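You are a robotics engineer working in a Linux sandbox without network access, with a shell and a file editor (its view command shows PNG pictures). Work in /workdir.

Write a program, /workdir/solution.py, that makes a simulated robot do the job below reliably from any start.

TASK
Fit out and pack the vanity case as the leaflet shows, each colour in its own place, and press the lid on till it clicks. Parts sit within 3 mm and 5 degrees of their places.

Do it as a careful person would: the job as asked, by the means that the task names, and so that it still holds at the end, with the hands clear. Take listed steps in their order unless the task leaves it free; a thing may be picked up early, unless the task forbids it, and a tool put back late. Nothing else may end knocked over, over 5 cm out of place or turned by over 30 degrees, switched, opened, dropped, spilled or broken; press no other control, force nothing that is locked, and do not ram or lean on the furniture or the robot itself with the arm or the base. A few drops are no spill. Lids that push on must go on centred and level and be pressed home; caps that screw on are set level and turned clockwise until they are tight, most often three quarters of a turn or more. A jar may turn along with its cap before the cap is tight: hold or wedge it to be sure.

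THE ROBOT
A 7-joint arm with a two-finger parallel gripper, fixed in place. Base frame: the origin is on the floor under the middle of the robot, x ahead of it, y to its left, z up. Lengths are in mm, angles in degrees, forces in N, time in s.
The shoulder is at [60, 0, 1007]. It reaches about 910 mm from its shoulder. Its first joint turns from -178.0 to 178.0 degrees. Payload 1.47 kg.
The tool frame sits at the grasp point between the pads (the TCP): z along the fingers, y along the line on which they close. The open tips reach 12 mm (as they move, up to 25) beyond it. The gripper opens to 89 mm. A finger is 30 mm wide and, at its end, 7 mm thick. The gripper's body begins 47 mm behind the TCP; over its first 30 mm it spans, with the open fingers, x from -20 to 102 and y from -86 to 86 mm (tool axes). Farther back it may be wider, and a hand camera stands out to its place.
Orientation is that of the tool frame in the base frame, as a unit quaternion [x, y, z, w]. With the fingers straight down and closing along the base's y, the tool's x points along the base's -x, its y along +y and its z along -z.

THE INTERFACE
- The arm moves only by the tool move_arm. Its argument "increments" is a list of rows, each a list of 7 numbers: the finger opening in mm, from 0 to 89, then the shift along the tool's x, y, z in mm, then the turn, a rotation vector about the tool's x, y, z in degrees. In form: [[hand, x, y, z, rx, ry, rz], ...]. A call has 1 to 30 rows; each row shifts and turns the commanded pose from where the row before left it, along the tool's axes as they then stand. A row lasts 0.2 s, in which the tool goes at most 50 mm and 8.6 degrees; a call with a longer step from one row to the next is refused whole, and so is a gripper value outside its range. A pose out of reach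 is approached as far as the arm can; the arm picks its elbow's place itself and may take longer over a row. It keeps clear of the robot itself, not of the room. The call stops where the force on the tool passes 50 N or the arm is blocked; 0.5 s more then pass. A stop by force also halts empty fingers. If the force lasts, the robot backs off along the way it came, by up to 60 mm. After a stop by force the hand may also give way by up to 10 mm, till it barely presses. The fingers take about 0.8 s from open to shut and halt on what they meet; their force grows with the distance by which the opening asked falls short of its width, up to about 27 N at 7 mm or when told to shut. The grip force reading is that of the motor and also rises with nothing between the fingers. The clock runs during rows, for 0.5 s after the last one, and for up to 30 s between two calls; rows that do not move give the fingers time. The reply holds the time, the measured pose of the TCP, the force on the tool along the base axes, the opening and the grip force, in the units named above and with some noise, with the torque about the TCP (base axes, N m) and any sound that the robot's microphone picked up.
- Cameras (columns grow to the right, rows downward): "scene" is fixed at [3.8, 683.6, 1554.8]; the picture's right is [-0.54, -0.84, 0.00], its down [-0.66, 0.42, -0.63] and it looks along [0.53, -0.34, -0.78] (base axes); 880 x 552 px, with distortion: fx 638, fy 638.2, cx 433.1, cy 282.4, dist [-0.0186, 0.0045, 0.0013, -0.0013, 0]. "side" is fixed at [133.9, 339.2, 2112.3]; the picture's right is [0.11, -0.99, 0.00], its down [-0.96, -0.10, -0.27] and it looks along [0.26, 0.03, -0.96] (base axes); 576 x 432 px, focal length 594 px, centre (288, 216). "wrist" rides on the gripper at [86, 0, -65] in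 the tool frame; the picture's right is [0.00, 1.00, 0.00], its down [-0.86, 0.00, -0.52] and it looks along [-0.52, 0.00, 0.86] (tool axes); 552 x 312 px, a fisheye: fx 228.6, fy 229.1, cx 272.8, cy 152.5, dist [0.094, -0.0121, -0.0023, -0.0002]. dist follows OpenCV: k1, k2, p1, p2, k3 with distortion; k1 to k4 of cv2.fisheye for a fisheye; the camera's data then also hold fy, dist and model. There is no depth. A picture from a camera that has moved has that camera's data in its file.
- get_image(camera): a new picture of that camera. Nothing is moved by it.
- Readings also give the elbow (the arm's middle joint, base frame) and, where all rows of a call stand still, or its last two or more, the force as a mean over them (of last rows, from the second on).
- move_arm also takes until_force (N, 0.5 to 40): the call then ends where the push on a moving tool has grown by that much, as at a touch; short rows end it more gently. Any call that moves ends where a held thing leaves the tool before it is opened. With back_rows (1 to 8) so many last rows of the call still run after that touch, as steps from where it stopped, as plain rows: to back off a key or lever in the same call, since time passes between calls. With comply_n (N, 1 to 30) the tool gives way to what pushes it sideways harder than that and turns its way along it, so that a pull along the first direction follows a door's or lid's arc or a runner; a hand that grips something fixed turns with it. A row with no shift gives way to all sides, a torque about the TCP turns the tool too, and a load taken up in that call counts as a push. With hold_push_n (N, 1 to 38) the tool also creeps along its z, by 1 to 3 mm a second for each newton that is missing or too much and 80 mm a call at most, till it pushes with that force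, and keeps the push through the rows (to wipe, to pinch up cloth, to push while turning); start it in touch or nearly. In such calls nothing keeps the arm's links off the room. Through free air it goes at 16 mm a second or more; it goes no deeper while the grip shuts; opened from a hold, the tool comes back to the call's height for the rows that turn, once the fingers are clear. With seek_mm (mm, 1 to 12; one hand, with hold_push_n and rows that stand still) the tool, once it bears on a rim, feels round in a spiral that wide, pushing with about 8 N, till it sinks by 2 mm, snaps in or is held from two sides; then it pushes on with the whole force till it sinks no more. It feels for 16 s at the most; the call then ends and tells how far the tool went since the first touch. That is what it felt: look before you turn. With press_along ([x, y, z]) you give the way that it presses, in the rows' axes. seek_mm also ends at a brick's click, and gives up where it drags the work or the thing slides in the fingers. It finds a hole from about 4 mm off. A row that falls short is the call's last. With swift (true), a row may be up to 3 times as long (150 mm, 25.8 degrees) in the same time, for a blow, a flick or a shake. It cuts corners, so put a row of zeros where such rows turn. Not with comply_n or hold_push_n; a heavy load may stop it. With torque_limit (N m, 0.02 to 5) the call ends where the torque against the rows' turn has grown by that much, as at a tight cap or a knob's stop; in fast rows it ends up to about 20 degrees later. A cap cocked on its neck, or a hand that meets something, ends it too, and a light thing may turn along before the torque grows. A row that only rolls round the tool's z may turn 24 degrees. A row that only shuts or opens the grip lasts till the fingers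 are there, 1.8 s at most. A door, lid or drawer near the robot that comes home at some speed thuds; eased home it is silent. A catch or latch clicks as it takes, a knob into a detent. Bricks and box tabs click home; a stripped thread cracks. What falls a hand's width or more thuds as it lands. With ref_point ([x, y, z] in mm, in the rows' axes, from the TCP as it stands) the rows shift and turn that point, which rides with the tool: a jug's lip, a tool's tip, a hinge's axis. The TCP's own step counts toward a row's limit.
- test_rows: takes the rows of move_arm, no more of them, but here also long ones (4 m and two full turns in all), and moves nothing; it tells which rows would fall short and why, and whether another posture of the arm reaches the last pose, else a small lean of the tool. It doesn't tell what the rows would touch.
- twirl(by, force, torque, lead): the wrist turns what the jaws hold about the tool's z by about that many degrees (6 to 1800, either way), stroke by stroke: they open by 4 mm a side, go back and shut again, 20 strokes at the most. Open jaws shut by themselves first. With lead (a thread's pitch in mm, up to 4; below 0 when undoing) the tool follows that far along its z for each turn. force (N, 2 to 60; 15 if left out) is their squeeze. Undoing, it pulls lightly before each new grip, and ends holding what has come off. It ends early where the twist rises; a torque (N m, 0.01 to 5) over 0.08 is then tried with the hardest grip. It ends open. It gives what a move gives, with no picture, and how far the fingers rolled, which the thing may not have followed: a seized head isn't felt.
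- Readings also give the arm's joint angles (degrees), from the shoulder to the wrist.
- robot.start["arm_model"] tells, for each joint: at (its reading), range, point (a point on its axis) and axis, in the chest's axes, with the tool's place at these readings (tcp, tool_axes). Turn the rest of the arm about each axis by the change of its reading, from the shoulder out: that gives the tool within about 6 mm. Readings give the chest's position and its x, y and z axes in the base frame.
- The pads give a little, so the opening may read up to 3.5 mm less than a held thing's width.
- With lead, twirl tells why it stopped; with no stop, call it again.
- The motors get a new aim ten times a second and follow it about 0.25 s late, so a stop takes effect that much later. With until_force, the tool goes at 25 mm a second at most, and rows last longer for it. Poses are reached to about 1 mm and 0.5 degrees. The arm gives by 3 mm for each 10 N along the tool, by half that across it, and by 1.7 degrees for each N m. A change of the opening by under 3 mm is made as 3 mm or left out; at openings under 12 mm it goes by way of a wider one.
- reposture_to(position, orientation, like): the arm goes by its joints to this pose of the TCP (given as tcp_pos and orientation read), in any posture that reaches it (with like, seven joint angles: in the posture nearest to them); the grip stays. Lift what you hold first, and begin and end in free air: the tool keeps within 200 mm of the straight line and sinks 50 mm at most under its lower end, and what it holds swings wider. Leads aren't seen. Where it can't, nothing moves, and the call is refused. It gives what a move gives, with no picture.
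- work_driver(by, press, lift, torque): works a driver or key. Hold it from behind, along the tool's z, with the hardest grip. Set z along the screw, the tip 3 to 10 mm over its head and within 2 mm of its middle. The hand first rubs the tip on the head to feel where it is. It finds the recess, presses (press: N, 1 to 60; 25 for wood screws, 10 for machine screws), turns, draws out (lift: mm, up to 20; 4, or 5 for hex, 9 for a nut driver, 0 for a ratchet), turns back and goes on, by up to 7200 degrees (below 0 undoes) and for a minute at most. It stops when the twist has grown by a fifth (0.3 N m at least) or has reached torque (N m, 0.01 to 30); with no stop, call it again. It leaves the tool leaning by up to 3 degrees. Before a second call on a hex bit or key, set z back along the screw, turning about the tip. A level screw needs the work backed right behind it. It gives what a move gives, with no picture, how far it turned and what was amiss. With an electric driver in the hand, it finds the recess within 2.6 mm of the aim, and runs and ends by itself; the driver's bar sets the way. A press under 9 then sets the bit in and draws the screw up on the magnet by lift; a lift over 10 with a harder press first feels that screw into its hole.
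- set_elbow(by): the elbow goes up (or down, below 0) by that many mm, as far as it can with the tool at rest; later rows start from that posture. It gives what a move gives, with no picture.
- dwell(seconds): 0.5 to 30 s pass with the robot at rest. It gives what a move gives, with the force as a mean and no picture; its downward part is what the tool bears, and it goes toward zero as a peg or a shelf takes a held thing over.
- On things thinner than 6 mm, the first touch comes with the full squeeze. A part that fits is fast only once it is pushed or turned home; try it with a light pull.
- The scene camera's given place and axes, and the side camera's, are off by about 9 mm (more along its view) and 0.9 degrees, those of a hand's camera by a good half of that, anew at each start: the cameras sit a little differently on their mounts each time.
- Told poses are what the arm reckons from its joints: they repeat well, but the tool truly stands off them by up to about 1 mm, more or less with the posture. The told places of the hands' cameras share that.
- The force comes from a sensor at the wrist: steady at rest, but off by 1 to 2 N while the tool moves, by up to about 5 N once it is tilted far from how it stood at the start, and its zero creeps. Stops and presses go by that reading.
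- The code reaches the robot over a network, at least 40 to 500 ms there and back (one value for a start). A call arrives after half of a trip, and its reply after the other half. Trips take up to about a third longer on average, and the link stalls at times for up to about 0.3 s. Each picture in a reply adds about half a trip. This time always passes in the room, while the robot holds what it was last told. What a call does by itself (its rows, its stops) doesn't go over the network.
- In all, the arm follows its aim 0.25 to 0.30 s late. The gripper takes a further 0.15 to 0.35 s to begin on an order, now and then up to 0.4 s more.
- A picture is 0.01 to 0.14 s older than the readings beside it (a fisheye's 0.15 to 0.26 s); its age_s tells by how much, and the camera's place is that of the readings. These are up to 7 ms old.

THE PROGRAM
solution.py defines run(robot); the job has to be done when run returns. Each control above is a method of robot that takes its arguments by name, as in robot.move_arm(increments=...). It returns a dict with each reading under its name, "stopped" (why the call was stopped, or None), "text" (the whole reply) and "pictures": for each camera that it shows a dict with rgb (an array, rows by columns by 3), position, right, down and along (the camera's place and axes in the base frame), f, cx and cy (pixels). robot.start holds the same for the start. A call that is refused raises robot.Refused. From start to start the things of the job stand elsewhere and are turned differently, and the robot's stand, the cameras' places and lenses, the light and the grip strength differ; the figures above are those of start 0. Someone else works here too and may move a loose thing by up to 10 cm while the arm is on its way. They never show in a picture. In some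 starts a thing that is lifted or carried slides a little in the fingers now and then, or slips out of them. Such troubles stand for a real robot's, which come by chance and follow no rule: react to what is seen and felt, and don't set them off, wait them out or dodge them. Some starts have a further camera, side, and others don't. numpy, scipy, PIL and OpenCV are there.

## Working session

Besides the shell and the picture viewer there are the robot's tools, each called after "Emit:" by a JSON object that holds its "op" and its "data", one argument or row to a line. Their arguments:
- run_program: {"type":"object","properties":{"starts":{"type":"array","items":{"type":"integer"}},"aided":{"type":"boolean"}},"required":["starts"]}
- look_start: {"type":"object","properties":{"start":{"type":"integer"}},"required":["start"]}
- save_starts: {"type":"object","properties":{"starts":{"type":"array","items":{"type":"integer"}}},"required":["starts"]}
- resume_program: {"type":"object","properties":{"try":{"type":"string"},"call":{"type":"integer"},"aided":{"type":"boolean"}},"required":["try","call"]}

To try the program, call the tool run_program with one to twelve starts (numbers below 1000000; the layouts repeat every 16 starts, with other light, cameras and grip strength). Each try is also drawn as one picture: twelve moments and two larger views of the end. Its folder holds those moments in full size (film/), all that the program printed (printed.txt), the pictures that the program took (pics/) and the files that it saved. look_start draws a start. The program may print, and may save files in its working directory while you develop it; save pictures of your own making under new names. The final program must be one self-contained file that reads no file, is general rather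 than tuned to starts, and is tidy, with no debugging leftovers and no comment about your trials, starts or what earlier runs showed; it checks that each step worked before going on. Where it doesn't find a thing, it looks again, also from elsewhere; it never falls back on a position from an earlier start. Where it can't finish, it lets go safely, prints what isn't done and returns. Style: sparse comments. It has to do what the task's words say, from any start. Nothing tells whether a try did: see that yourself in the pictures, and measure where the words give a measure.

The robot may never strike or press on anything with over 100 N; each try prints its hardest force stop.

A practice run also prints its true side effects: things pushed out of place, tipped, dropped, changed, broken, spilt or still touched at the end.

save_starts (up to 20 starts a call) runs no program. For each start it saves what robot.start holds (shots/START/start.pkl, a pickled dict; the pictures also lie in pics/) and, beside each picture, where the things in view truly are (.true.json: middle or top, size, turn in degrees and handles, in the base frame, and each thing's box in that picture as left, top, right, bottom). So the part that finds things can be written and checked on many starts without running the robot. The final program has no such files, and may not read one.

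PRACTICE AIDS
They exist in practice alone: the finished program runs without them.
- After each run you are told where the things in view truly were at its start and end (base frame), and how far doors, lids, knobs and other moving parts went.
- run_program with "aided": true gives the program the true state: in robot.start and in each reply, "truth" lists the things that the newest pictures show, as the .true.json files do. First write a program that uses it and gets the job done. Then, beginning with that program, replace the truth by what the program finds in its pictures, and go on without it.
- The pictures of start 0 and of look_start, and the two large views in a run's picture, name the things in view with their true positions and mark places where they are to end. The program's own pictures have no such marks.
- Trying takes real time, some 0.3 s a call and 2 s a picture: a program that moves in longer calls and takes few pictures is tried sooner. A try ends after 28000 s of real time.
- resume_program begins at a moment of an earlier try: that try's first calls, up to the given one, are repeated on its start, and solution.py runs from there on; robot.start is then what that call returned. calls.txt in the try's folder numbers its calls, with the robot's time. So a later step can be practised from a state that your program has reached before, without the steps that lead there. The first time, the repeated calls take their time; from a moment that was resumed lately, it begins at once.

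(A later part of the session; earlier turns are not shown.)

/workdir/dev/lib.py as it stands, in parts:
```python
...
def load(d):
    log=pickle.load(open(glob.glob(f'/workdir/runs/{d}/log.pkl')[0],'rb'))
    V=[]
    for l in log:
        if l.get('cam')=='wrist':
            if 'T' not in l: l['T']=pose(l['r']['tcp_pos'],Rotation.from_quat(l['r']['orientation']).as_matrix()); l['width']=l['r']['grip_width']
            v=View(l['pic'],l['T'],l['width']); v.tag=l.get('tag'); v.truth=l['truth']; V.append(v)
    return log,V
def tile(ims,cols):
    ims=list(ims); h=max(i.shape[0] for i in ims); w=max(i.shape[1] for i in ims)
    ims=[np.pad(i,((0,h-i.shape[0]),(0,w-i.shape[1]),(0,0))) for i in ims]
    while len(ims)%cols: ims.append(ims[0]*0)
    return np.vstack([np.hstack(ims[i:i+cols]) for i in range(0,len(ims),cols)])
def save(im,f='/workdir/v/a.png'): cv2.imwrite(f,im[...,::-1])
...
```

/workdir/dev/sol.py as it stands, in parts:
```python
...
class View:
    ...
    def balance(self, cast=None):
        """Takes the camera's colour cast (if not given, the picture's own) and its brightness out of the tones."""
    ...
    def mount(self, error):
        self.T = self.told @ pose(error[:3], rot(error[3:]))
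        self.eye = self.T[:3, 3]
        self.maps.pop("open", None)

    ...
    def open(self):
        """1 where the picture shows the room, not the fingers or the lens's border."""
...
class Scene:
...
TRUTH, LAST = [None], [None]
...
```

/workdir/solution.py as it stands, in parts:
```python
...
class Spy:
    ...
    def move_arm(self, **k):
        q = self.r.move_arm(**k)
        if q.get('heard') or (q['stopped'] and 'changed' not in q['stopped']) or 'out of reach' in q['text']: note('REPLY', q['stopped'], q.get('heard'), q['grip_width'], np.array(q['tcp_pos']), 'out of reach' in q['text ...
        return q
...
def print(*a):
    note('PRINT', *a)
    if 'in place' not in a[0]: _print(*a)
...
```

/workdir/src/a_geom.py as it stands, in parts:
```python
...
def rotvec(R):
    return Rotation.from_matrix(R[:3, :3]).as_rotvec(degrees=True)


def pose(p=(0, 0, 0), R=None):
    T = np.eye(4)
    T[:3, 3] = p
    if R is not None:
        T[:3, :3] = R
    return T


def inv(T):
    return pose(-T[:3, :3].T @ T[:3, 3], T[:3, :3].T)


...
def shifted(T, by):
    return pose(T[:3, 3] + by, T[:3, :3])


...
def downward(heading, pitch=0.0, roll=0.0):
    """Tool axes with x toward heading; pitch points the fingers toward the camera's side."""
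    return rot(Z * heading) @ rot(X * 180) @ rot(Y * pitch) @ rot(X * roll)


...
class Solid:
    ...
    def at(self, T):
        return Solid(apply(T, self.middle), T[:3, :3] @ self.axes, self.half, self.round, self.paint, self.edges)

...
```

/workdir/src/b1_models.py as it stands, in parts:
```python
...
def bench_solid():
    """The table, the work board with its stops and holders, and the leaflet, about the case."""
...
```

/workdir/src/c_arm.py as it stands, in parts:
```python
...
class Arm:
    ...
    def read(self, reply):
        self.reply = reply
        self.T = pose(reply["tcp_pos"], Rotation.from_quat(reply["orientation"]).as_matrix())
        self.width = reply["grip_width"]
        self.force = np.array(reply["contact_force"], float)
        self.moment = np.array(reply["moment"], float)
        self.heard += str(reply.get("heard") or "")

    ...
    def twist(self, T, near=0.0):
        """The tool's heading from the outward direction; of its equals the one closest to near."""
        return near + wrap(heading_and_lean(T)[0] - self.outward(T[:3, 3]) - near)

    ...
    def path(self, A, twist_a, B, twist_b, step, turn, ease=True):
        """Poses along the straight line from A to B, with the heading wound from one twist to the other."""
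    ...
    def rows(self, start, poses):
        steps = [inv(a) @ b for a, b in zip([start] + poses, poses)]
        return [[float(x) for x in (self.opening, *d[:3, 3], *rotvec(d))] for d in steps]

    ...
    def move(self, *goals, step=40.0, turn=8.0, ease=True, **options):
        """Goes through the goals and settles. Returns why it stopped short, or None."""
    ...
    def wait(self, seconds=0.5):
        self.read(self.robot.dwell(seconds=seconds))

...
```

```bash
cd /workdir && grep -v " miss \[" runs/011_start20/notes.txt | cut -c1-190 | head -175; grep " miss \[" runs/011_start20/notes.txt | head -12 | cut -c1-150
```

```text
   8.3 p0   case guess 1.58
  23.4 p3   calibrated [ 2.53 -0.5   3.14  0.22  0.27  0.34] 0.85 [599.61 385.12 757.71]
  49.1 p10  locate long divider [1.25] err [ 1.7  1.2 -0. ] yaw -0 tilt 0
  49.1 p10  locate left short divider [1.58] err [1.5 0.6 0. ] yaw -0 tilt 0
  49.1 p10  locate right short divider [1.54] err [1.7 0.6 0.1] yaw -0 tilt 0
  49.1 p10  locate green pot [1.2  1.18 0.16] err [1.5 1.2 0. ] yaw -73 tilt 0
  49.1 p10  locate blue pot [1.53 1.4 ] err [ 1.6  0.3 -0.1] yaw -180 tilt 88
  49.1 p10  locate yellow pot [ 1.38  0.06 -0.05] err [ 1.7  0.5 -0.1] yaw 20 tilt 0
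  49.1 p10  locate red bottle [1.43 0.44 0.4 ] err [ 1.7  0.1 -1.1] yaw 141 tilt 0
  49.1 p10  locate purple bottle [1.39 1.36] err [ 2.   0.3 -1.4] yaw -73 tilt 0
  49.1 p10  locate teal bottle [1.43 1.43] err [ 1.9  0.1 -1.1] yaw -67 tilt 0
  49.1 p10  locate lid [1.37 1.34 1.33] err [ 1.4 -0.  -0.8] yaw 180 tilt 0
  49.1 p10  locate tray [ 1.46  1.46 -0.17] err [ 1.5 -0.  -0.6] yaw -0 tilt 0
  49.1 p10  locate compact [1.41 0.5  0.21] err [ 1.4  0.6 -0.6] yaw -3 tilt 28
  49.1 p10  locate orange lipstick [ 1.24  1.24 -4.1 ] err [1.4 0.3 0.4] yaw 0 tilt 0
  49.1 p10  locate black lipstick [1.29 1.29 0.92] err [ 1.4  0.8 -0.1] yaw -0 tilt 0
  49.1 p10  locate silver lipstick [1.39 0.2  0.19] err [ 0.9  0.5 -0.5] yaw 0 tilt 0
  49.1 p10  silver, black [ 0.39 -1.12]
  49.1 p10  plan compact 2.19 (0.30 0.80 1.09 74 65)
  79.8 p11  recheck compact 1.35 0.63 134 0.69 err [ 1.8  0.6 -0.7] yaw -2 tilt 28
  97.0 p12  hold 0.29 186 [-0.67  0.17 -0.63] [-0.    2.41  0.  ] width 55.60 err [-0.2  0.3  0.3] yaw -134 tilt 1
 106.4 p12  feel 4 None height 4.33 force [0.3 0.1 0.1] [-0.01  0.04  0.01]
 109.1 p12  feel -0.80 None height 0.54 force [0.2 0.1 2.3] [0.01 0.06 0.01]
 113.3 p12  plan long divider 1.34 (0.00 1.34 0.00 21 14)
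 121.7 p13  recheck long divider 1.74 0.83 104 0.75 err [ 2.3  0.9 -0. ] yaw -0 tilt 0
 137.7 p14  hold 0.68 31 [ 0.06 -0.08 -0.2 ] [-0.01  0.47 -0.08] width 2.70 err [ 2.5  0.4 -0. ] yaw 0 tilt 0
 137.7 p14  case 0.81 192 [-0.01 -0.22 -0.18] [ 0.   -0.   -0.08]
 145.0 p14  feel 52.00 None height 52.41 force [0.1 0.1 0. ] [-0.01  0.01  0.01]
 152.9 p14  feel 4 None height 4.61 force [ 0.2  0.3 -0.1] [-0.05  0.01  0.01]
 155.1 p14  feel 0 None height 1.21 force [1.4 0.1 2. ] [-0.18 -0.2   0.03]
 169.4 p16  case 0.79 444 [-0.47  0.31 -0.13] [ 0.02 -0.01 -0.11]
 169.4 p16  inspect long divider 0.74 272 [-0.34 -2.74 -0.18] [1.49 3.77] err [ 1.5 -1.3 -0.8] yaw -0 tilt 0
 169.4 p16  plan long divider 0.02 (0.00 0.02 0.00 21 14)
 175.0 p17  recheck long divider 1.73 0.83 104 0.18 err [ 1.5 -1.3 -0.8] yaw -0 tilt 0
 190.8 p18  hold 0.72 30 [ 0.03 -0.03 -0.17] [-0.    0.44  0.  ] width 2.70 err [ 2.7 -0.3 -0.7] yaw -0 tilt 0
 190.8 p18  case 0.81 196 [-0.45 -0.89 -0.1 ] [ 0.02 -0.02 -0.2 ]
 198.3 p18  feel 52.00 None height 51.46 force [0.3 0.1 0. ] [-0.01  0.04  0.01]
 206.2 p18  feel 4 None height 4.96 force [ 0.2  0.1 -0.1] [-0.02  0.    0.01]
 208.4 p18  feel 0 None height 0.76 force [-0.8  0.1  2.1] [-0.17 -0.15 -0.04]
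 222.3 p20  case 0.78 445 [-0.71 -0.83 -0.08] [ 0.03 -0.04 -0.2 ]
 222.3 p20  inspect long divider 0.75 270 [ 0.36 -2.31  0.66] [1.31 3.47] err [ 1.9 -0.7  0.1] yaw -0 tilt 0
 222.3 p20  PRINT long divider: in place
 222.3 p20  plan left short divider 0.66 (0.60 0.06 0.00 21 14)
 227.9 p21  recheck left short divider 1.77 0.86 95 0.25 err [1.4 0.4 0. ] yaw -0 tilt 0
 246.5 p22  hold 0.02 22 [-0.06  0.02  0.02] [-0.   -0.08  0.02] width 2.70 err [ 0.3 -1.8 -0.1] yaw 180 tilt 1
 246.5 p22  case 0.72 271 [-0.96 -0.86 -0.11] [ 0.05 -0.04 -0.17]
 253.6 p22  feel 52.00 None height 51.62 force [0.3 0.3 0.2] [-0.03  0.02  0.  ]
 261.2 p22  feel 4 None height 4.11 force [0.1 0.1 0.2] [-0.02  0.02  0.01]
 263.5 p22  feel 0 None height 1.02 force [0.1 2.3 2.8] [-0.14  0.22 -0.11]
 275.6 p24  case 0.81 382 [-0.49  0.28 -0.27] [ 0.03 -0.04 -0.19]
 275.6 p24  inspect left short divider 0.90 191 [0.39 0.23 0.37] [0.62 0.15] err [ 1.9 -0.2 -0.4] yaw 180 tilt 0
 275.6 p24  PRINT left short divider: in place
 275.6 p24  plan right short divider 0.60 (0.60 0.00 0.00 21 14)
 281.3 p25  recheck right short divider 1.81 0.89 96 0.33 err [1.6 0.4 0.1] yaw -0 tilt 0
 299.9 p26  hold 0.29 42 [-0.09  0.19  0.88] [ 0.01 -3.88  0.4 ] width 2.70 err [ 0.1 -0.3 -2.1] yaw -1 tilt 0
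 299.9 p26  case 0.78 265 [-0.7   0.45 -0.51] [ 0.04 -0.03 -0.19]
 307.2 p26  feel 52.00 None height 51.22 force [0.1 0.7 0.3] [-0.09  0.01  0.  ]
 315.0 p26  feel 4 None height 4.77 force [0.3 0.6 0.3] [-0.05  0.06 -0.01]
 317.1 p26  feel 0 None height 1.13 force [-0.7  0.7  3.5] [-0.11  0.14  0.02]
 329.7 p28  case 0.79 395 [ 0.48  0.25 -0.13] [ 0.03 -0.01 -0.25]
 329.7 p28  inspect right short divider 0.90 188 [ 0.47  0.1  -0.44] [0.65 0.16] err [ 1.5  0.1 -1. ] yaw -0 tilt 0
 329.7 p28  PRINT right short divider: in place
 329.7 p28  plan red bottle 0.00 (0.00 0.00 0.00 34 25)
 334.8 p29  recheck red bottle 1.34 0.71 98 0.26 err [ 1.5  0.3 -1. ] yaw 141 tilt 0
 352.2 p30  hold 0.55 29 [ 0.37  0.02 -0.01] [ 0.    4.16 -0.  ] width 16.50 err [ 1.6  0.8 -1.1] yaw 141 tilt 0
 352.2 p30  case 0.82 202 [ 0.43  0.18 -0.31] [ 0.03 -0.02 -0.26]
 363.7 p30  feel 4 None height 4.88 force [0.3 0.3 0. ] [-0.04  0.03  0.01]
 367.7 p30  feel -0.80 stopped in row 10: the force o height 0.78 force [0.2 0.2 0.5] [-0.02  0.    0.01]
 380.3 p32  case 0.78 380 [ 0.66  0.37 -0.01] [ 0.04 -0.02 -0.2 ]
 380.3 p32  inspect red bottle 0.63 134 [ 0.85 -1.41  0.78] [1.89 0.21] err [ 1.7 -0.   0.1] yaw 138 tilt 0
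 380.3 p32  PRINT red bottle: in place
 380.3 p32  plan purple bottle 0.03 (0.00 0.00 0.02 34 25)
 385.4 p33  recheck purple bottle 1.31 0.76 96 0.49 err [ 1.8 -0.1 -1.4] yaw -73 tilt 0
 404.1 p34  hold 0.35 26 [-0.26  0.01 -1.14] [-0.    1.98 -0.  ] width 16.50 err [-0.5  0.7  0.3] yaw 77 tilt 1
 404.1 p34  case 0.75 253 [ 0.29  0.5  -0.19] [ 0.04 -0.02 -0.2 ]
 415.0 p34  feel 4 None height 4.07 force [ 0.2  0.  -0.3] [0.   0.02 0.01]
 417.6 p34  feel -0.80 None height -0.23 force [0.8 0.3 2.1] [-0.06  0.01  0.02]
 429.6 p36  case 0.78 452 [0.7  0.36 0.01] [ 0.05 -0.07 -0.19]
 429.6 p36  inspect purple bottle 0.68 131 [2.1  0.15 0.44] [2.4  0.36] err [ 1.8  0.4 -0.2] yaw 76 tilt 0
 429.6 p36  plan purple bottle 0.17 (0.00 0.14 0.02 28 25)
 434.4 p37  recheck purple bottle 1.00 0.57 99 0.86 err [ 1.7  1.3 -0.2] yaw 76 tilt 0
 448.9 p38  hold 0.60 27 [-0.25  0.03 -0.59] [-0.    3.35  0.  ] width 16.50 err [2.4 2.2 0.4] yaw 2 tilt 1
 448.9 p38  case 0.81 250 [ 0.37  0.28 -0.1 ] [ 0.06 -0.06 -0.25]
 460.1 p38  feel 4 None height 3.84 force [ 0.3  0.1 -0.2] [-0.01  0.04  0.02]
 463.3 p38  feel -0.80 stopped in row 6: the force on height 1.65 force [0.3 0.3 0.4] [-0.02  0.04  0.02]
 475.9 p40  case 0.78 447 [ 0.6   0.28 -0.03] [ 0.05 -0.1  -0.24]
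 475.9 p40  inspect purple bottle 0.69 129 [-0.23 -1.94  0.4 ] [2.16 0.23] err [ 2.  -0.3 -0.3] yaw 3 tilt 0
 475.9 p40  plan purple bottle 0.23 (0.00 0.21 0.02 28 25)
 480.9 p41  recheck purple bottle 0.95 0.51 95 0.51 err [ 2.2 -0.7 -0.3] yaw 3 tilt 0
 499.4 p42  hold 0.54 27 [0.89 0.   1.5 ] [ 0.   3.8 -0. ] width 16.50 err [ 0.4  0.3 -0.9] yaw 93 tilt 0
 499.4 p42  case 0.81 249 [ 0.03  0.15 -0.05] [ 0.06 -0.09 -0.22]
 510.4 p42  feel 4 None height 4.60 force [ 0.2  0.1 -0.3] [-0.01  0.03  0.02]
 513.0 p42  feel -0.80 None height -0.10 force [0.  0.3 2.3] [-0.05  0.02  0.02]
 525.8 p44  case 0.81 455 [0.54 0.41 0.09] [ 0.06 -0.11 -0.22]
 525.8 p44  inspect purple bottle 0.67 135 [1.63 0.48 0.67] [1.83 0.42] err [1.7 0.1 0.1] yaw 94 tilt 0
 525.8 p44  PRINT purple bottle: in place
 525.8 p44  plan teal bottle 0.11 (0.00 0.05 0.06 34 25)
 530.9 p45  recheck teal bottle 1.32 0.71 93 0.31 err [ 2.2  0.2 -1.1] yaw -67 tilt 0
 549.8 p46  hold 0.13 24 [ 0.08 -0.01  0.06] [0.   0.68 0.  ] width 14.90 err [ 1.3  1.2 17.1] yaw 82 tilt 0
 549.8 p46  case 0.74 225 [0.51 0.32 0.01] [ 0.06 -0.1  -0.2 ]
 561.5 p46  feel 4 stopped in row 13: the force o height 17.85 force [0.2 0.4 0.7] [-0.02  0.05  0.02]
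 561.5 p46  PRINT teal bottle: it met something on its way down
 573.3 p47  hold 0.15 24 [ 0.22 -0.    0.49] [ 0.   -0.57  0.  ] width 14.90 err [ 1.2  0.8 17.3] yaw 81 tilt 1
 583.4 p47  feel 4 stopped in row 3: the force on height 17.92 force [0.5 0.5 0.2] [-0.11  0.06  0.  ]
 583.4 p47  PRINT teal bottle: it met something on its way down
 595.9 p49  locate teal bottle [-0.96  1.37] err [ 2.   0.4 -0.7] yaw 144 tilt 0
 595.9 p49  plan teal bottle 0.11 (0.00 0.05 0.06 34 25)
 601.3 p50  recheck teal bottle 1.25 0.68 92 0.14 err [ 1.9  0.3 -0.7] yaw 144 tilt 0
 618.8 p51  hold 0.58 27 [-0.15  0.02 -0.96] [-0.    4.03 -0.  ] width 16.50 err [ 1.4  2.2 -0.2] yaw 69 tilt 1
 618.8 p51  case 0.76 223 [ 0.14  0.48 -0.11] [ 0.06 -0.09 -0.22]
 630.3 p51  feel 4 None height 4.06 force [ 0.2  0.5 -0.1] [-0.07  0.03  0.02]
 634.1 p51  feel -0.80 stopped in row 9: the force on height 1.65 force [0.4 0.6 0.3] [-0.08  0.06  0.02]
 646.2 p53  case 0.75 383 [ 0.42  0.29 -0.38] [ 0.08 -0.04 -0.17]
 646.2 p53  inspect teal bottle 0.68 133 [ 0.23 -1.74  0.35] [1.93 0.46] err [ 1.8 -0.2 -0.6] yaw 67 tilt 0
 646.2 p53  PRINT teal bottle: in place
 646.2 p53  plan green pot 3.34 (0 0.03 3.31 58 44)
 651.8 p54  recheck green pot 1.02 0.52 149 0.70 err [ 1.9  0.6 -0. ] yaw -74 tilt 0
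 670.5 p55  hold 0.55 177 [0.39 0.15 1.1 ] [-0.04 -1.68  0.01] width 40.00 err [ 0.2 -0.2 -1.2] yaw -74 tilt 2
 670.5 p55  case 0.79 148 [ 0.14  0.23 -0.25] [ 0.08 -0.04 -0.23]
 681.4 p55  feel 4 None height 3.49 force [ 0.5  0.5 -0.1] [-0.07  0.06  0.02]
 684.9 p55  feel -0.80 stopped in row 8: the force on height -0.21 force [0.5 0.3 0. ] [-0.05  0.07  0.02]
 697.5 p57  case 0.81 376 [ 0.77  0.45 -0.13] [ 0.07 -0.02 -0.21]
 697.5 p57  inspect green pot 0.64 215 [1.81 1.05 0.41] [1.87 0.71] err [ 2.4  0.2 -0.3] yaw -74 tilt 0
 697.5 p57  PRINT green pot: in place
 697.5 p57  plan blue pot 9.06 (0.00 3.33 5.73 58 49)
 703.7 p58  recheck blue pot 1.19 0.52 173 1.86 err [ 3.4 -0.2 -0.2] yaw -180 tilt 88
 723.5 p59  hold 0.45 49 [-0.2   0.05 -2.11] [0.   2.23 0.01] width 39.20 err [ 0.8 -0.3 -1. ] yaw -63 tilt 4
 733.0 p59  feel 4 None height 3.84 force [ 0.4  0.8 -0.3] [-0.09  0.04  0.08]
 735.4 p59  feel -0.80 None height -0.35 force [ 0.6  0.7 -0.4] [-0.08  0.06  0.09]
 739.6 p59  plan blue pot 3.46 (0 0.00 3.46 58 44)
 746.4 p60  recheck blue pot 1.20 0.55 134 0.25 err [ 1.4 -0.5 -0.5] yaw -63 tilt 0
 763.7 p61  hold 0.58 174 [-0.21  0.14 -0.22] [-0.04  0.01 -0.  ] width 39.20 err [ 1.4 -1.1 -0.8] yaw -63 tilt 1
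 763.7 p61  case 0.83 182 [0.4  0.47 0.2 ] [ 0.07 -0.02 -0.18]
 774.7 p61  feel 4 None height 4.33 force [ 0.7  0.4 -0.4] [-0.04  0.1   0.02]
 777.4 p61  feel -0.80 None height 0.03 force [0.9 0.7 0.8] [-0.08  0.06  0.02]
 789.8 p63  case 0.82 431 [ 0.47  0.42 -0.01] [ 0.07  0.   -0.19]
 789.8 p63  inspect blue pot 0.63 215 [-1.05  2.1   0.34] [1.79 1.45] err [ 1.5  0.2 -0.2] yaw -63 tilt 0
 789.8 p63  PRINT blue pot: in place
 789.8 p63  plan yellow pot 3.58 (0 0.00 3.57 58 44)
 795.3 p64  recheck yellow pot 1.25 0.58 134 0.55 err [ 1.8 -0.1 -0.1] yaw 19 tilt 0
 814.0 p65  hold 0.55 179 [0.85 0.11 0.48] [-0.02  0.44 -0.  ] width 40.00 err [ 0.9 -0.1 -0.8] yaw 124 tilt 1
 814.0 p65  case 0.75 204 [0.09 0.54 0.12] [ 0.07  0.   -0.2 ]
 824.8 p65  feel 4 None height 4.14 force [ 0.8  0.6 -0.4] [-0.08  0.1   0.02]
 827.4 p65  feel -0.80 None height 0.34 force [0.2 0.5 2. ] [-0.1   0.04  0.01]
 840.0 p67  case 0.83 393 [0.49 0.37 0.1 ] [ 0.06 -0.01 -0.23]
 840.0 p67  inspect yellow pot 0.55 213 [0.28 0.66 0.25] [0.64 0.56] err [ 1.9 -0.6 -0.2] yaw 126 tilt 0
 840.0 p67  PRINT yellow pot: in place
 840.0 p67  plan tray 0.00 (0.00 0.00 0.00 26 17)
 845.2 p68  recheck tray 1.47 0.77 513 0.42 err [ 1.4  0.  -0.5] yaw 0 tilt 0
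 862.3 p69  hold 0.54 452 [ 0.04  0.22 -0.69] [-0.32  0.07 -0.01] width 8.10 err [-0.   0.3  0.8] yaw -0 tilt 0
 862.3 p69  case 0.71 35 [ 0.51  0.36 -0.01] [ 0.06 -0.01 -0.24]
 873.8 p69  feel 2.50 None height 1.68 force [ 1.   1.  -1.3] [-0.11  0.11  0.01]
 875.8 p69  feel -1 None height 0.58 force [0.1 0.3 1.6] [-0.03 -0.03  0.  ]
 887.2 p71  case 0.54 197 [0.78 0.72 0.5 ] [ 0.07 -0.02 -0.15]
 887.2 p71  inspect tray 0.81 1026 [ 0.8  -0.49 -0.65] [1.13 0.14] err [ 1.8  0.7 -0.3] yaw -0 tilt 0
 887.2 p71  PRINT tray: in place
 887.2 p71  plan silver lipstick 4.11 (1.20 0.93 1.98 27 24)
 894.3 p72  recheck silver lipstick 1.27 0.63 128 0.45 err [ 1.3  0.5 -0.5] yaw 0 tilt 0
 918.1 p73  hold 0.42 115 [-1.66  0.02 -1.22] [-0.01  0.8   0.03] width 20.00 err [ 0.3 -0.   1.4] yaw -0 tilt 4
 918.1 p73  case 0.42 88 [0.15 0.91 0.37] [ 0.07 -0.02 -0.09]
 927.0 p73  feel 4 None height 3.90 force [0.8 0.7 0. ] [-0.09  0.09  0.02]
 929.4 p73  feel -0.80 None height 0.89 force [1.4 1.6 2.1] [-0.11  0.07  0.03]
 942.6 p75  case 0.53 220 [0.64 0.75 0.36] [ 0.07 -0.04 -0.05]
 942.6 p75  inspect silver lipstick 0.57 350 [1.49 0.88 2.35] [3.15 4.01] err [ 2.3 -0.1  2.2] yaw -0 tilt 0
 942.6 p75  plan silver lipstick 4.18 (1.20 1.10 1.88 38 24)
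 949.9 p76  recheck silver lipstick 1.20 0.57 201 1.07 err [2.9 0.1 2.2] yaw 1 tilt 0
 963.8 p77  hold 0.40 124 [ 0.17 -0.11  0.44] [ 0.01  1.64 -0.14] width 20.80 err [ 3.3 -1.1  3. ] yaw 0 tilt 4
 963.8 p77  case 0.64 26 [0.64 0.66 0.36] [ 0.07 -0.04 -0.08]
 972.6 p77  feel 4 None height 4.00 force [ 1.   0.8 -0.2] [-0.12  0.13  0.02]
 975.6 p77  feel -0.80 stopped in row 5: the force on height 3.60 force [1.  0.9 0.6] [-0.17  0.12  0.02]
 988.7 p79  case 0.51 222 [0.36 0.64 0.31] [ 0.07 -0.05 -0.06]
 988.7 p79  inspect silver lipstick 0.55 347 [-1.29  0.74  1.84] [2.75 4.62] err [ 2.  -0.3  1.6] yaw -0 tilt 0
 988.7 p79  plan silver lipstick 4.30 (1.20 1.22 1.88 38 24)
 995.5 p80  recheck silver lipstick 1.23 0.58 201 0.75 err [ 2.3 -0.2  1.6] yaw 1 tilt 0
1009.2 p81  hold 0.37 126 [ 0.31 -0.01  0.34] [ 0.01  0.83 -0.04] width 20.80 err [ 3.1 -0.9  2.3] yaw 0 tilt 5
  88.0 p11  take compact width 55.60 miss [-0.49  0.45 -0.64] [-0.02  0.05  0.22] force [-0.1  0.2  0.5]
 101.7 p12  miss [ 0.06 -0.17 -0.34] [-0.17  0.29  0.03]
 103.1 p12  miss [ 0.24 -0.04 -0.36] [ 0.11 -0.21  0.02]
 129.1 p13  take long divider width 2.70 miss [-0.15  0.2  -0.22] [ 0.16 -0.03 -0.17] force [-0.1 -0.2  0.5]
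 182.5 p17  take long divider width 3.20 miss [-0.21 -0.07 -0.56] [ 0.13  0.23 -0.22] force [-0.8 -0.7  0.4]
 235.5 p21  take left short divider width 2.70 miss [ 0.26 -0.09  0.4 ] [ 0.24  0.32 -0.11] force [0.3 0.3 0.3]
 288.8 p25  take right short divider width 2.70 miss [0.02 0.33 0.27] [-0.27 -0.07 -0.23] force [0.3 0.4 0.3]
 342.0 p29  take red bottle width 16.50 miss [ 0.04 -0.04  0.69] [0.17 0.07 0.37] force [0.3 0.4 0.5]
 356.9 p30  miss [-0.06 -0.08  0.23] [ 0.2  -0.18 -0.06]
 358.3 p30  miss [-0.06 -0.18  0.23] [-0.25 -0.07 -0.04]
 392.6 p33  take purple bottle width 16.50 miss [ 0.58  0.19 -0.24] [ 0.05  0.22 -0.32] force [0.1 0.1 0.4]
 408.1 p34  miss [ 0.57 -0.2   0.33] [0.17 0.15 0.47]
```

```bash
cd /workdir && export OMP_NUM_THREADS=1 && cat >> dev/lib.py <<'E'
def rlog(d):
    L=pickle.load(open(glob.glob(f'/workdir/runs/{d}*/log.pkl')[0],'rb'))
    return L
def rview(L,i):
    l=L[i]; v=View(dict(l['pic'],rgb=cv2.imdecode(l['pic']['rgb'],-1)),l['T'],l['width']); v.mount(L[-1]['error']); v.balance(L[-1]['cast']); return v
def rscene(L,i):
    S=Scene(None); l=L[i]; S.case.T=l['case']; S.bench=L[-1]['bench']; S.fixtures=bench_solid().at(S.bench); S.error=L[-1]['error']; S.cast=L[-1]['cast']
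    for t,(T,d) in zip(S.things,l['things']): t.T,t.done,t.lost=T,d,T is None
    TRUTH[0]=l['truth']
    return S
def named(S,n): return [t for t in S.things if n in t.name][0]
E
cat > dev/show.py <<'E'
from lib import *
L=rlog(sys.argv[1]); ims=[]
crop=[int(x) for x in sys.argv[3].split(',')] if len(sys.argv)>3 else [0,0,552,312,1,3]
for i in map(int,sys.argv[2].split(',')):
    im=cv2.imdecode(L[i]['pic']['rgb'],-1)[crop[1]:crop[3],crop[0]:crop[2]]
    im=cv2.resize(np.clip(im*1.25,0,255).astype(np.uint8),None,fx=crop[4],fy=crop[4],interpolation=cv2.INTER_CUBIC); cv2.putText(im,str(i),(3,14),0,0.5,(255,255,0)); ims.append(im)
save(tile(ims,crop[5]))
E
python3 dev/show.py 011 12,14,22,26,30,46,55,59,69,73,74,75
```

```text
(no output)
```

View /workdir/v/a.png

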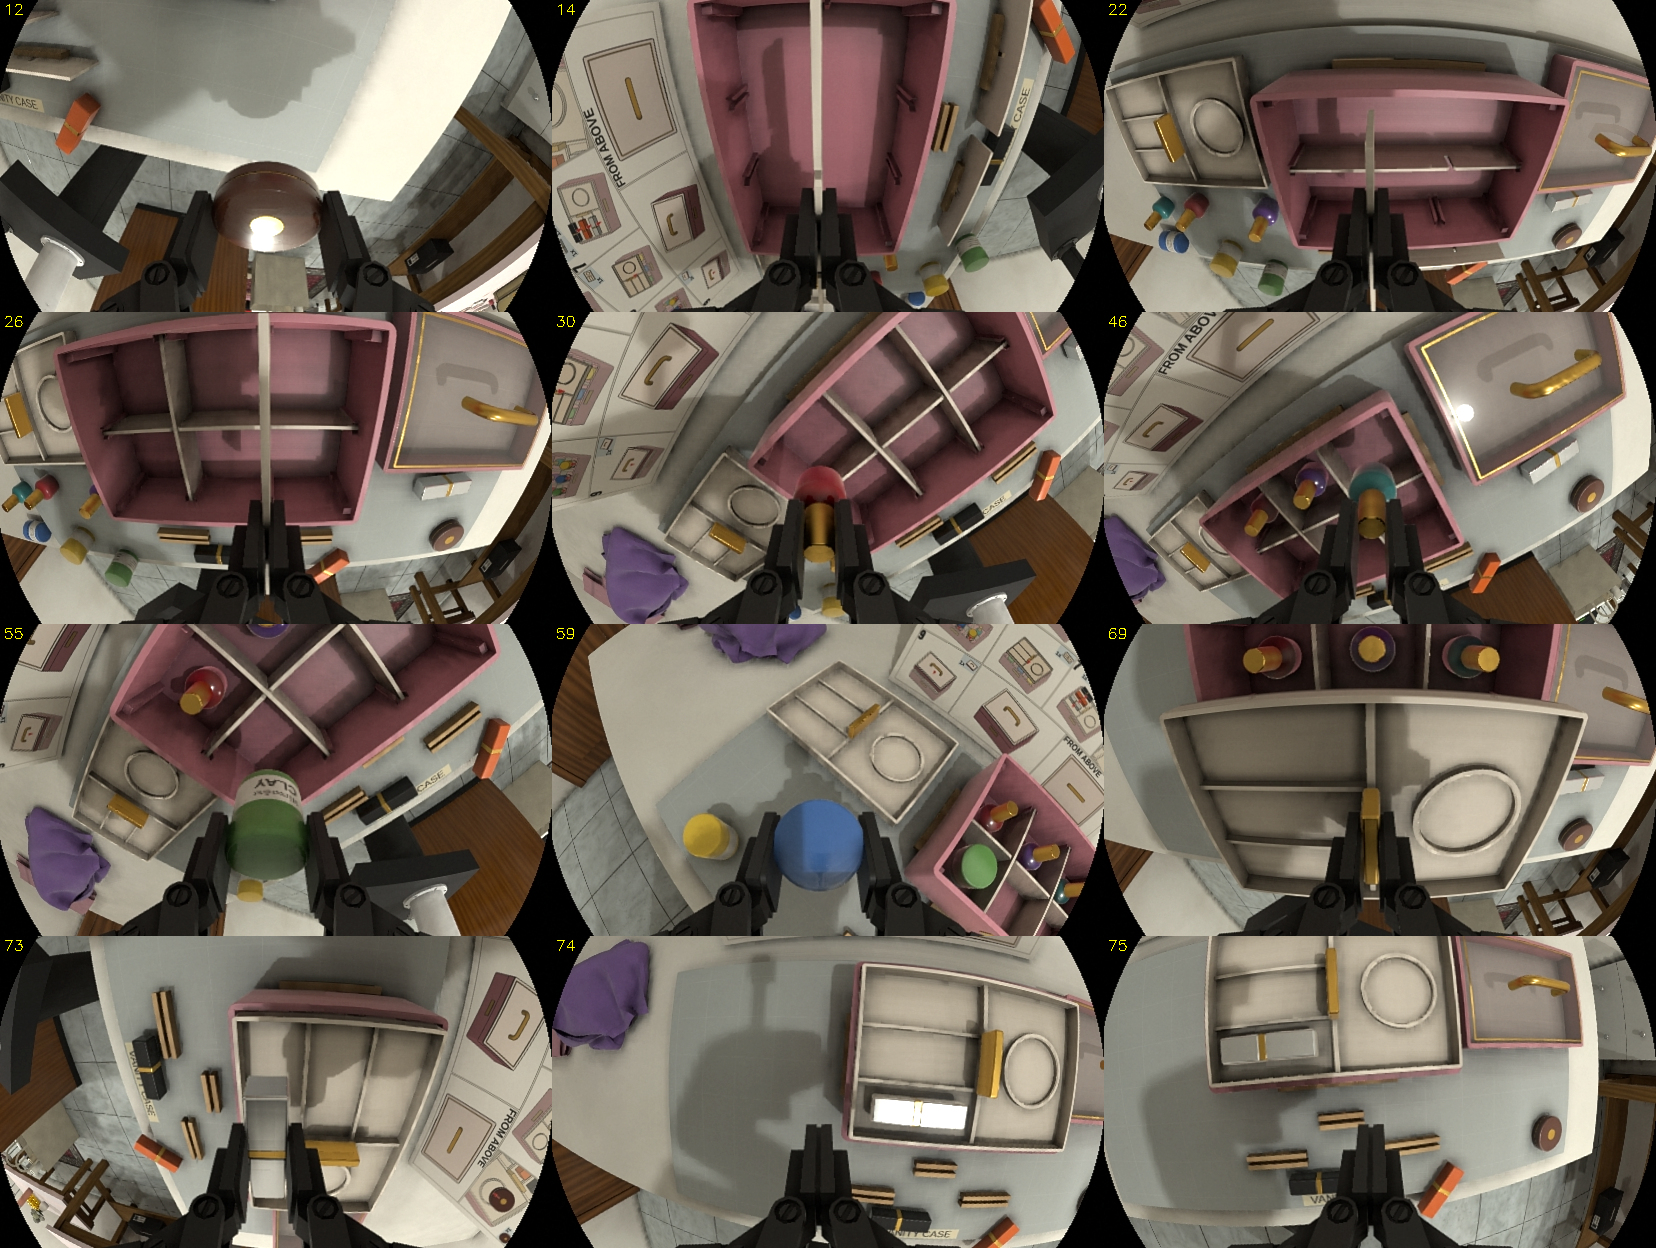

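```bash
cd /workdir && cat > dev/aim.py <<'E'

def note(*a): pass
def run(robot):
    np.set_printoptions(suppress=True, precision=2, linewidth=200)
    arm = Arm(robot); r = np.random.default_rng(1)
    B = pose((560, 340, 960), downward(40))
    arm.move(B); aim = None
    def err(A):
        d = inv(A) @ arm.T
        return np.concatenate([d[:3, 3], rotvec(d)])
    print('first', err(B)); arm.wait(2); print('2 s', err(B)); aim = B
    def send(T, **k):
        poses = arm.path(aim, arm.twist(aim), T, arm.twist(T), 15, 4)
        arm.read(robot.move_arm(increments=arm.rows(aim, poses) + [[89.0] + [0.0] * 6] * 2, **k))
    for i in range(14):
        T = pose(B[:3, 3] + r.uniform(-40, 40, 3), downward(40 + r.uniform(-20, 20)))
        send(T); aim = T; a = err(T)
        if i % 2: arm.wait(1.0)
        print(i, a, err(T) if i % 2 else '')
    for i in range(6):
        T = shifted(aim, r.uniform(-1, 1, 3)); send(T); aim = T; print('small', err(T))
    for i in range(4):
        T = shifted(aim, -8 * Z); send(T, until_force=5); aim = T; print('guarded', err(T))
E
cat src/a_geom.py src/c_arm.py dev/aim.py > solution.py
```

```text
(no output)
```

Emit:
{"op": "run_program", "data": {
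  "starts": [20],
  "aided": true
}}

```text
start 20: the program ran to its end; ended at 80 s after 33 calls; force stops 0; side effects: none; picture: runs/012_start20/film.png
truly, at the start (base frame, mm): long divider middle [513.0, 301.0, 778.0], turned -45.0 degrees; short divider middle [430.0, 328.0, 778.0], turned -45.0 degrees; short divider middle [540.0, 218.0, 778.0], turned -45.0 degrees; red mini polish bottle middle [345.0, 522.0, 785.0], turned -73.0 degrees; purple mini polish bottle middle [421.0, 443.0, 785.0], turned -101.0 degrees; teal mini polish bottle middle [280.0, 569.0, 785.0], turned -89.0 degrees; green travel pot middle [298.0, 365.0, 782.0], turned 165.0 degrees; blue travel pot middle [168.0, 537.0, 759.0], turned -137.0 degrees; yellow travel pot middle [280.0, 443.0, 782.0], turned -45.0 degrees; lift-out tray middle [438.0, 582.0, 775.0], turned -45.0 degrees; black square lipstick middle [442.0, 272.0, 768.0], turned -47.0 degrees; orange square lipstick middle [519.0, 146.0, 768.0], turned -172.0 degrees; silver square lipstick middle [713.0, 154.0, 768.0], turned 140.0 degrees; bronzer compact middle [651.0, -13.0, 760.0], turned 176.0 degrees; vanity case lid middle [794.0, 226.0, 793.0], turned -45.0 degrees
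truly, at the end (base frame, mm): long divider middle [513.0, 301.0, 778.0], turned -45.0 degrees; short divider middle [430.0, 328.0, 778.0], turned -45.0 degrees; short divider middle [540.0, 218.0, 778.0], turned -45.0 degrees; red mini polish bottle middle [345.0, 522.0, 785.0], turned -73.0 degrees; purple mini polish bottle middle [421.0, 443.0, 785.0], turned -101.0 degrees; teal mini polish bottle middle [280.0, 569.0, 785.0], turned -89.0 degrees; green travel pot middle [298.0, 365.0, 782.0], turned 165.0 degrees; blue travel pot middle [168.0, 537.0, 759.0], turned -137.0 degrees; yellow travel pot middle [280.0, 443.0, 782.0], turned -45.0 degrees; lift-out tray middle [438.0, 582.0, 775.0], turned -45.0 degrees; black square lipstick middle [442.0, 272.0, 768.0], turned -47.0 degrees; orange square lipstick middle [519.0, 146.0, 768.0], turned -172.0 degrees; silver square lipstick middle [713.0, 154.0, 768.0], turned 140.0 degrees; bronzer compact middle [651.0, -13.0, 760.0], turned 176.0 degrees; vanity case lid middle [794.0, 226.0, 793.0], turned -45.0 degrees; vanity case middle [598.0, 386.0, 793.0], turned -45.0 degrees
first [-0.06  0.08  1.4   0.15 -0.07  0.23]
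2 s [-0.15 -0.13  1.3   0.15 -0.07  0.12]
0 [-0.    0.07  0.93  0.01 -0.26  0.05] 
1 [-0.31  0.35  1.02  0.07  0.14  0.01] [-0.23  0.41  1.02  0.07  0.14  0.01]
2 [0.3  0.01 0.88 0.21 0.08 0.16] 
3 [-0.01  0.21  0.36  0.18 -0.18 -0.29] [-0.01  0.21  0.26  0.18 -0.18 -0.29]
4 [-0.13 -0.02  0.68  0.14 -0.08 -0.25] 
5 [-0.27  0.59  1.12  0.06 -0.1  -0.  ] [-0.32  0.51  1.12  0.06 -0.1  -0.  ]
6 [-0.45  0.88  0.9   0.14 -0.08  0.11] 
7 [-0.21  0.34 -0.01  0.14 -0.09  0.04] [-0.16  0.47 -0.01  0.14 -0.09  0.04]
8 [-0.46  0.45  0.34  0.05 -0.1  -0.13] 
9 [-0.4   0.26  0.15 -0.25  0.07 -0.24] [-0.3   0.29  0.05 -0.25  0.07 -0.24]
10 [-0.33  0.75  0.84 -0.11 -0.03  0.28] 
11 [-0.5   0.43  0.17 -0.1  -0.05  0.07] [-0.5   0.43  0.27 -0.1  -0.05  0.07]
12 [-0.36  0.63 -0.14 -0.   -0.26 -0.11] 
13 [-0.1   0.92  0.61  0.11  0.02 -0.17] [-0.14  1.02  0.61  0.11  0.02 -0.17]
small [ 0.04  1.33  0.56  0.11  0.02 -0.17]
small [-0.1   0.78  0.47  0.11  0.02 -0.17]
small [-0.54  1.07  1.04  0.11  0.02 -0.17]
small [ 0.17  0.76  0.12  0.11  0.02 -0.17]
small [-0.66  1.41  0.72  0.11  0.02 -0.17]
small [-0.03  0.8   0.67  0.11  0.02 -0.17]
guarded [-0.07  0.89  0.77  0.11  0.02 -0.17]
guarded [-0.39  0.86  0.37  0.11  0.02 -0.17]
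guarded [-0.1   1.21  0.27  0.11  0.02 -0.17]
guarded [-0.32  1.22  0.47  0.11  0.02 -0.17]
```

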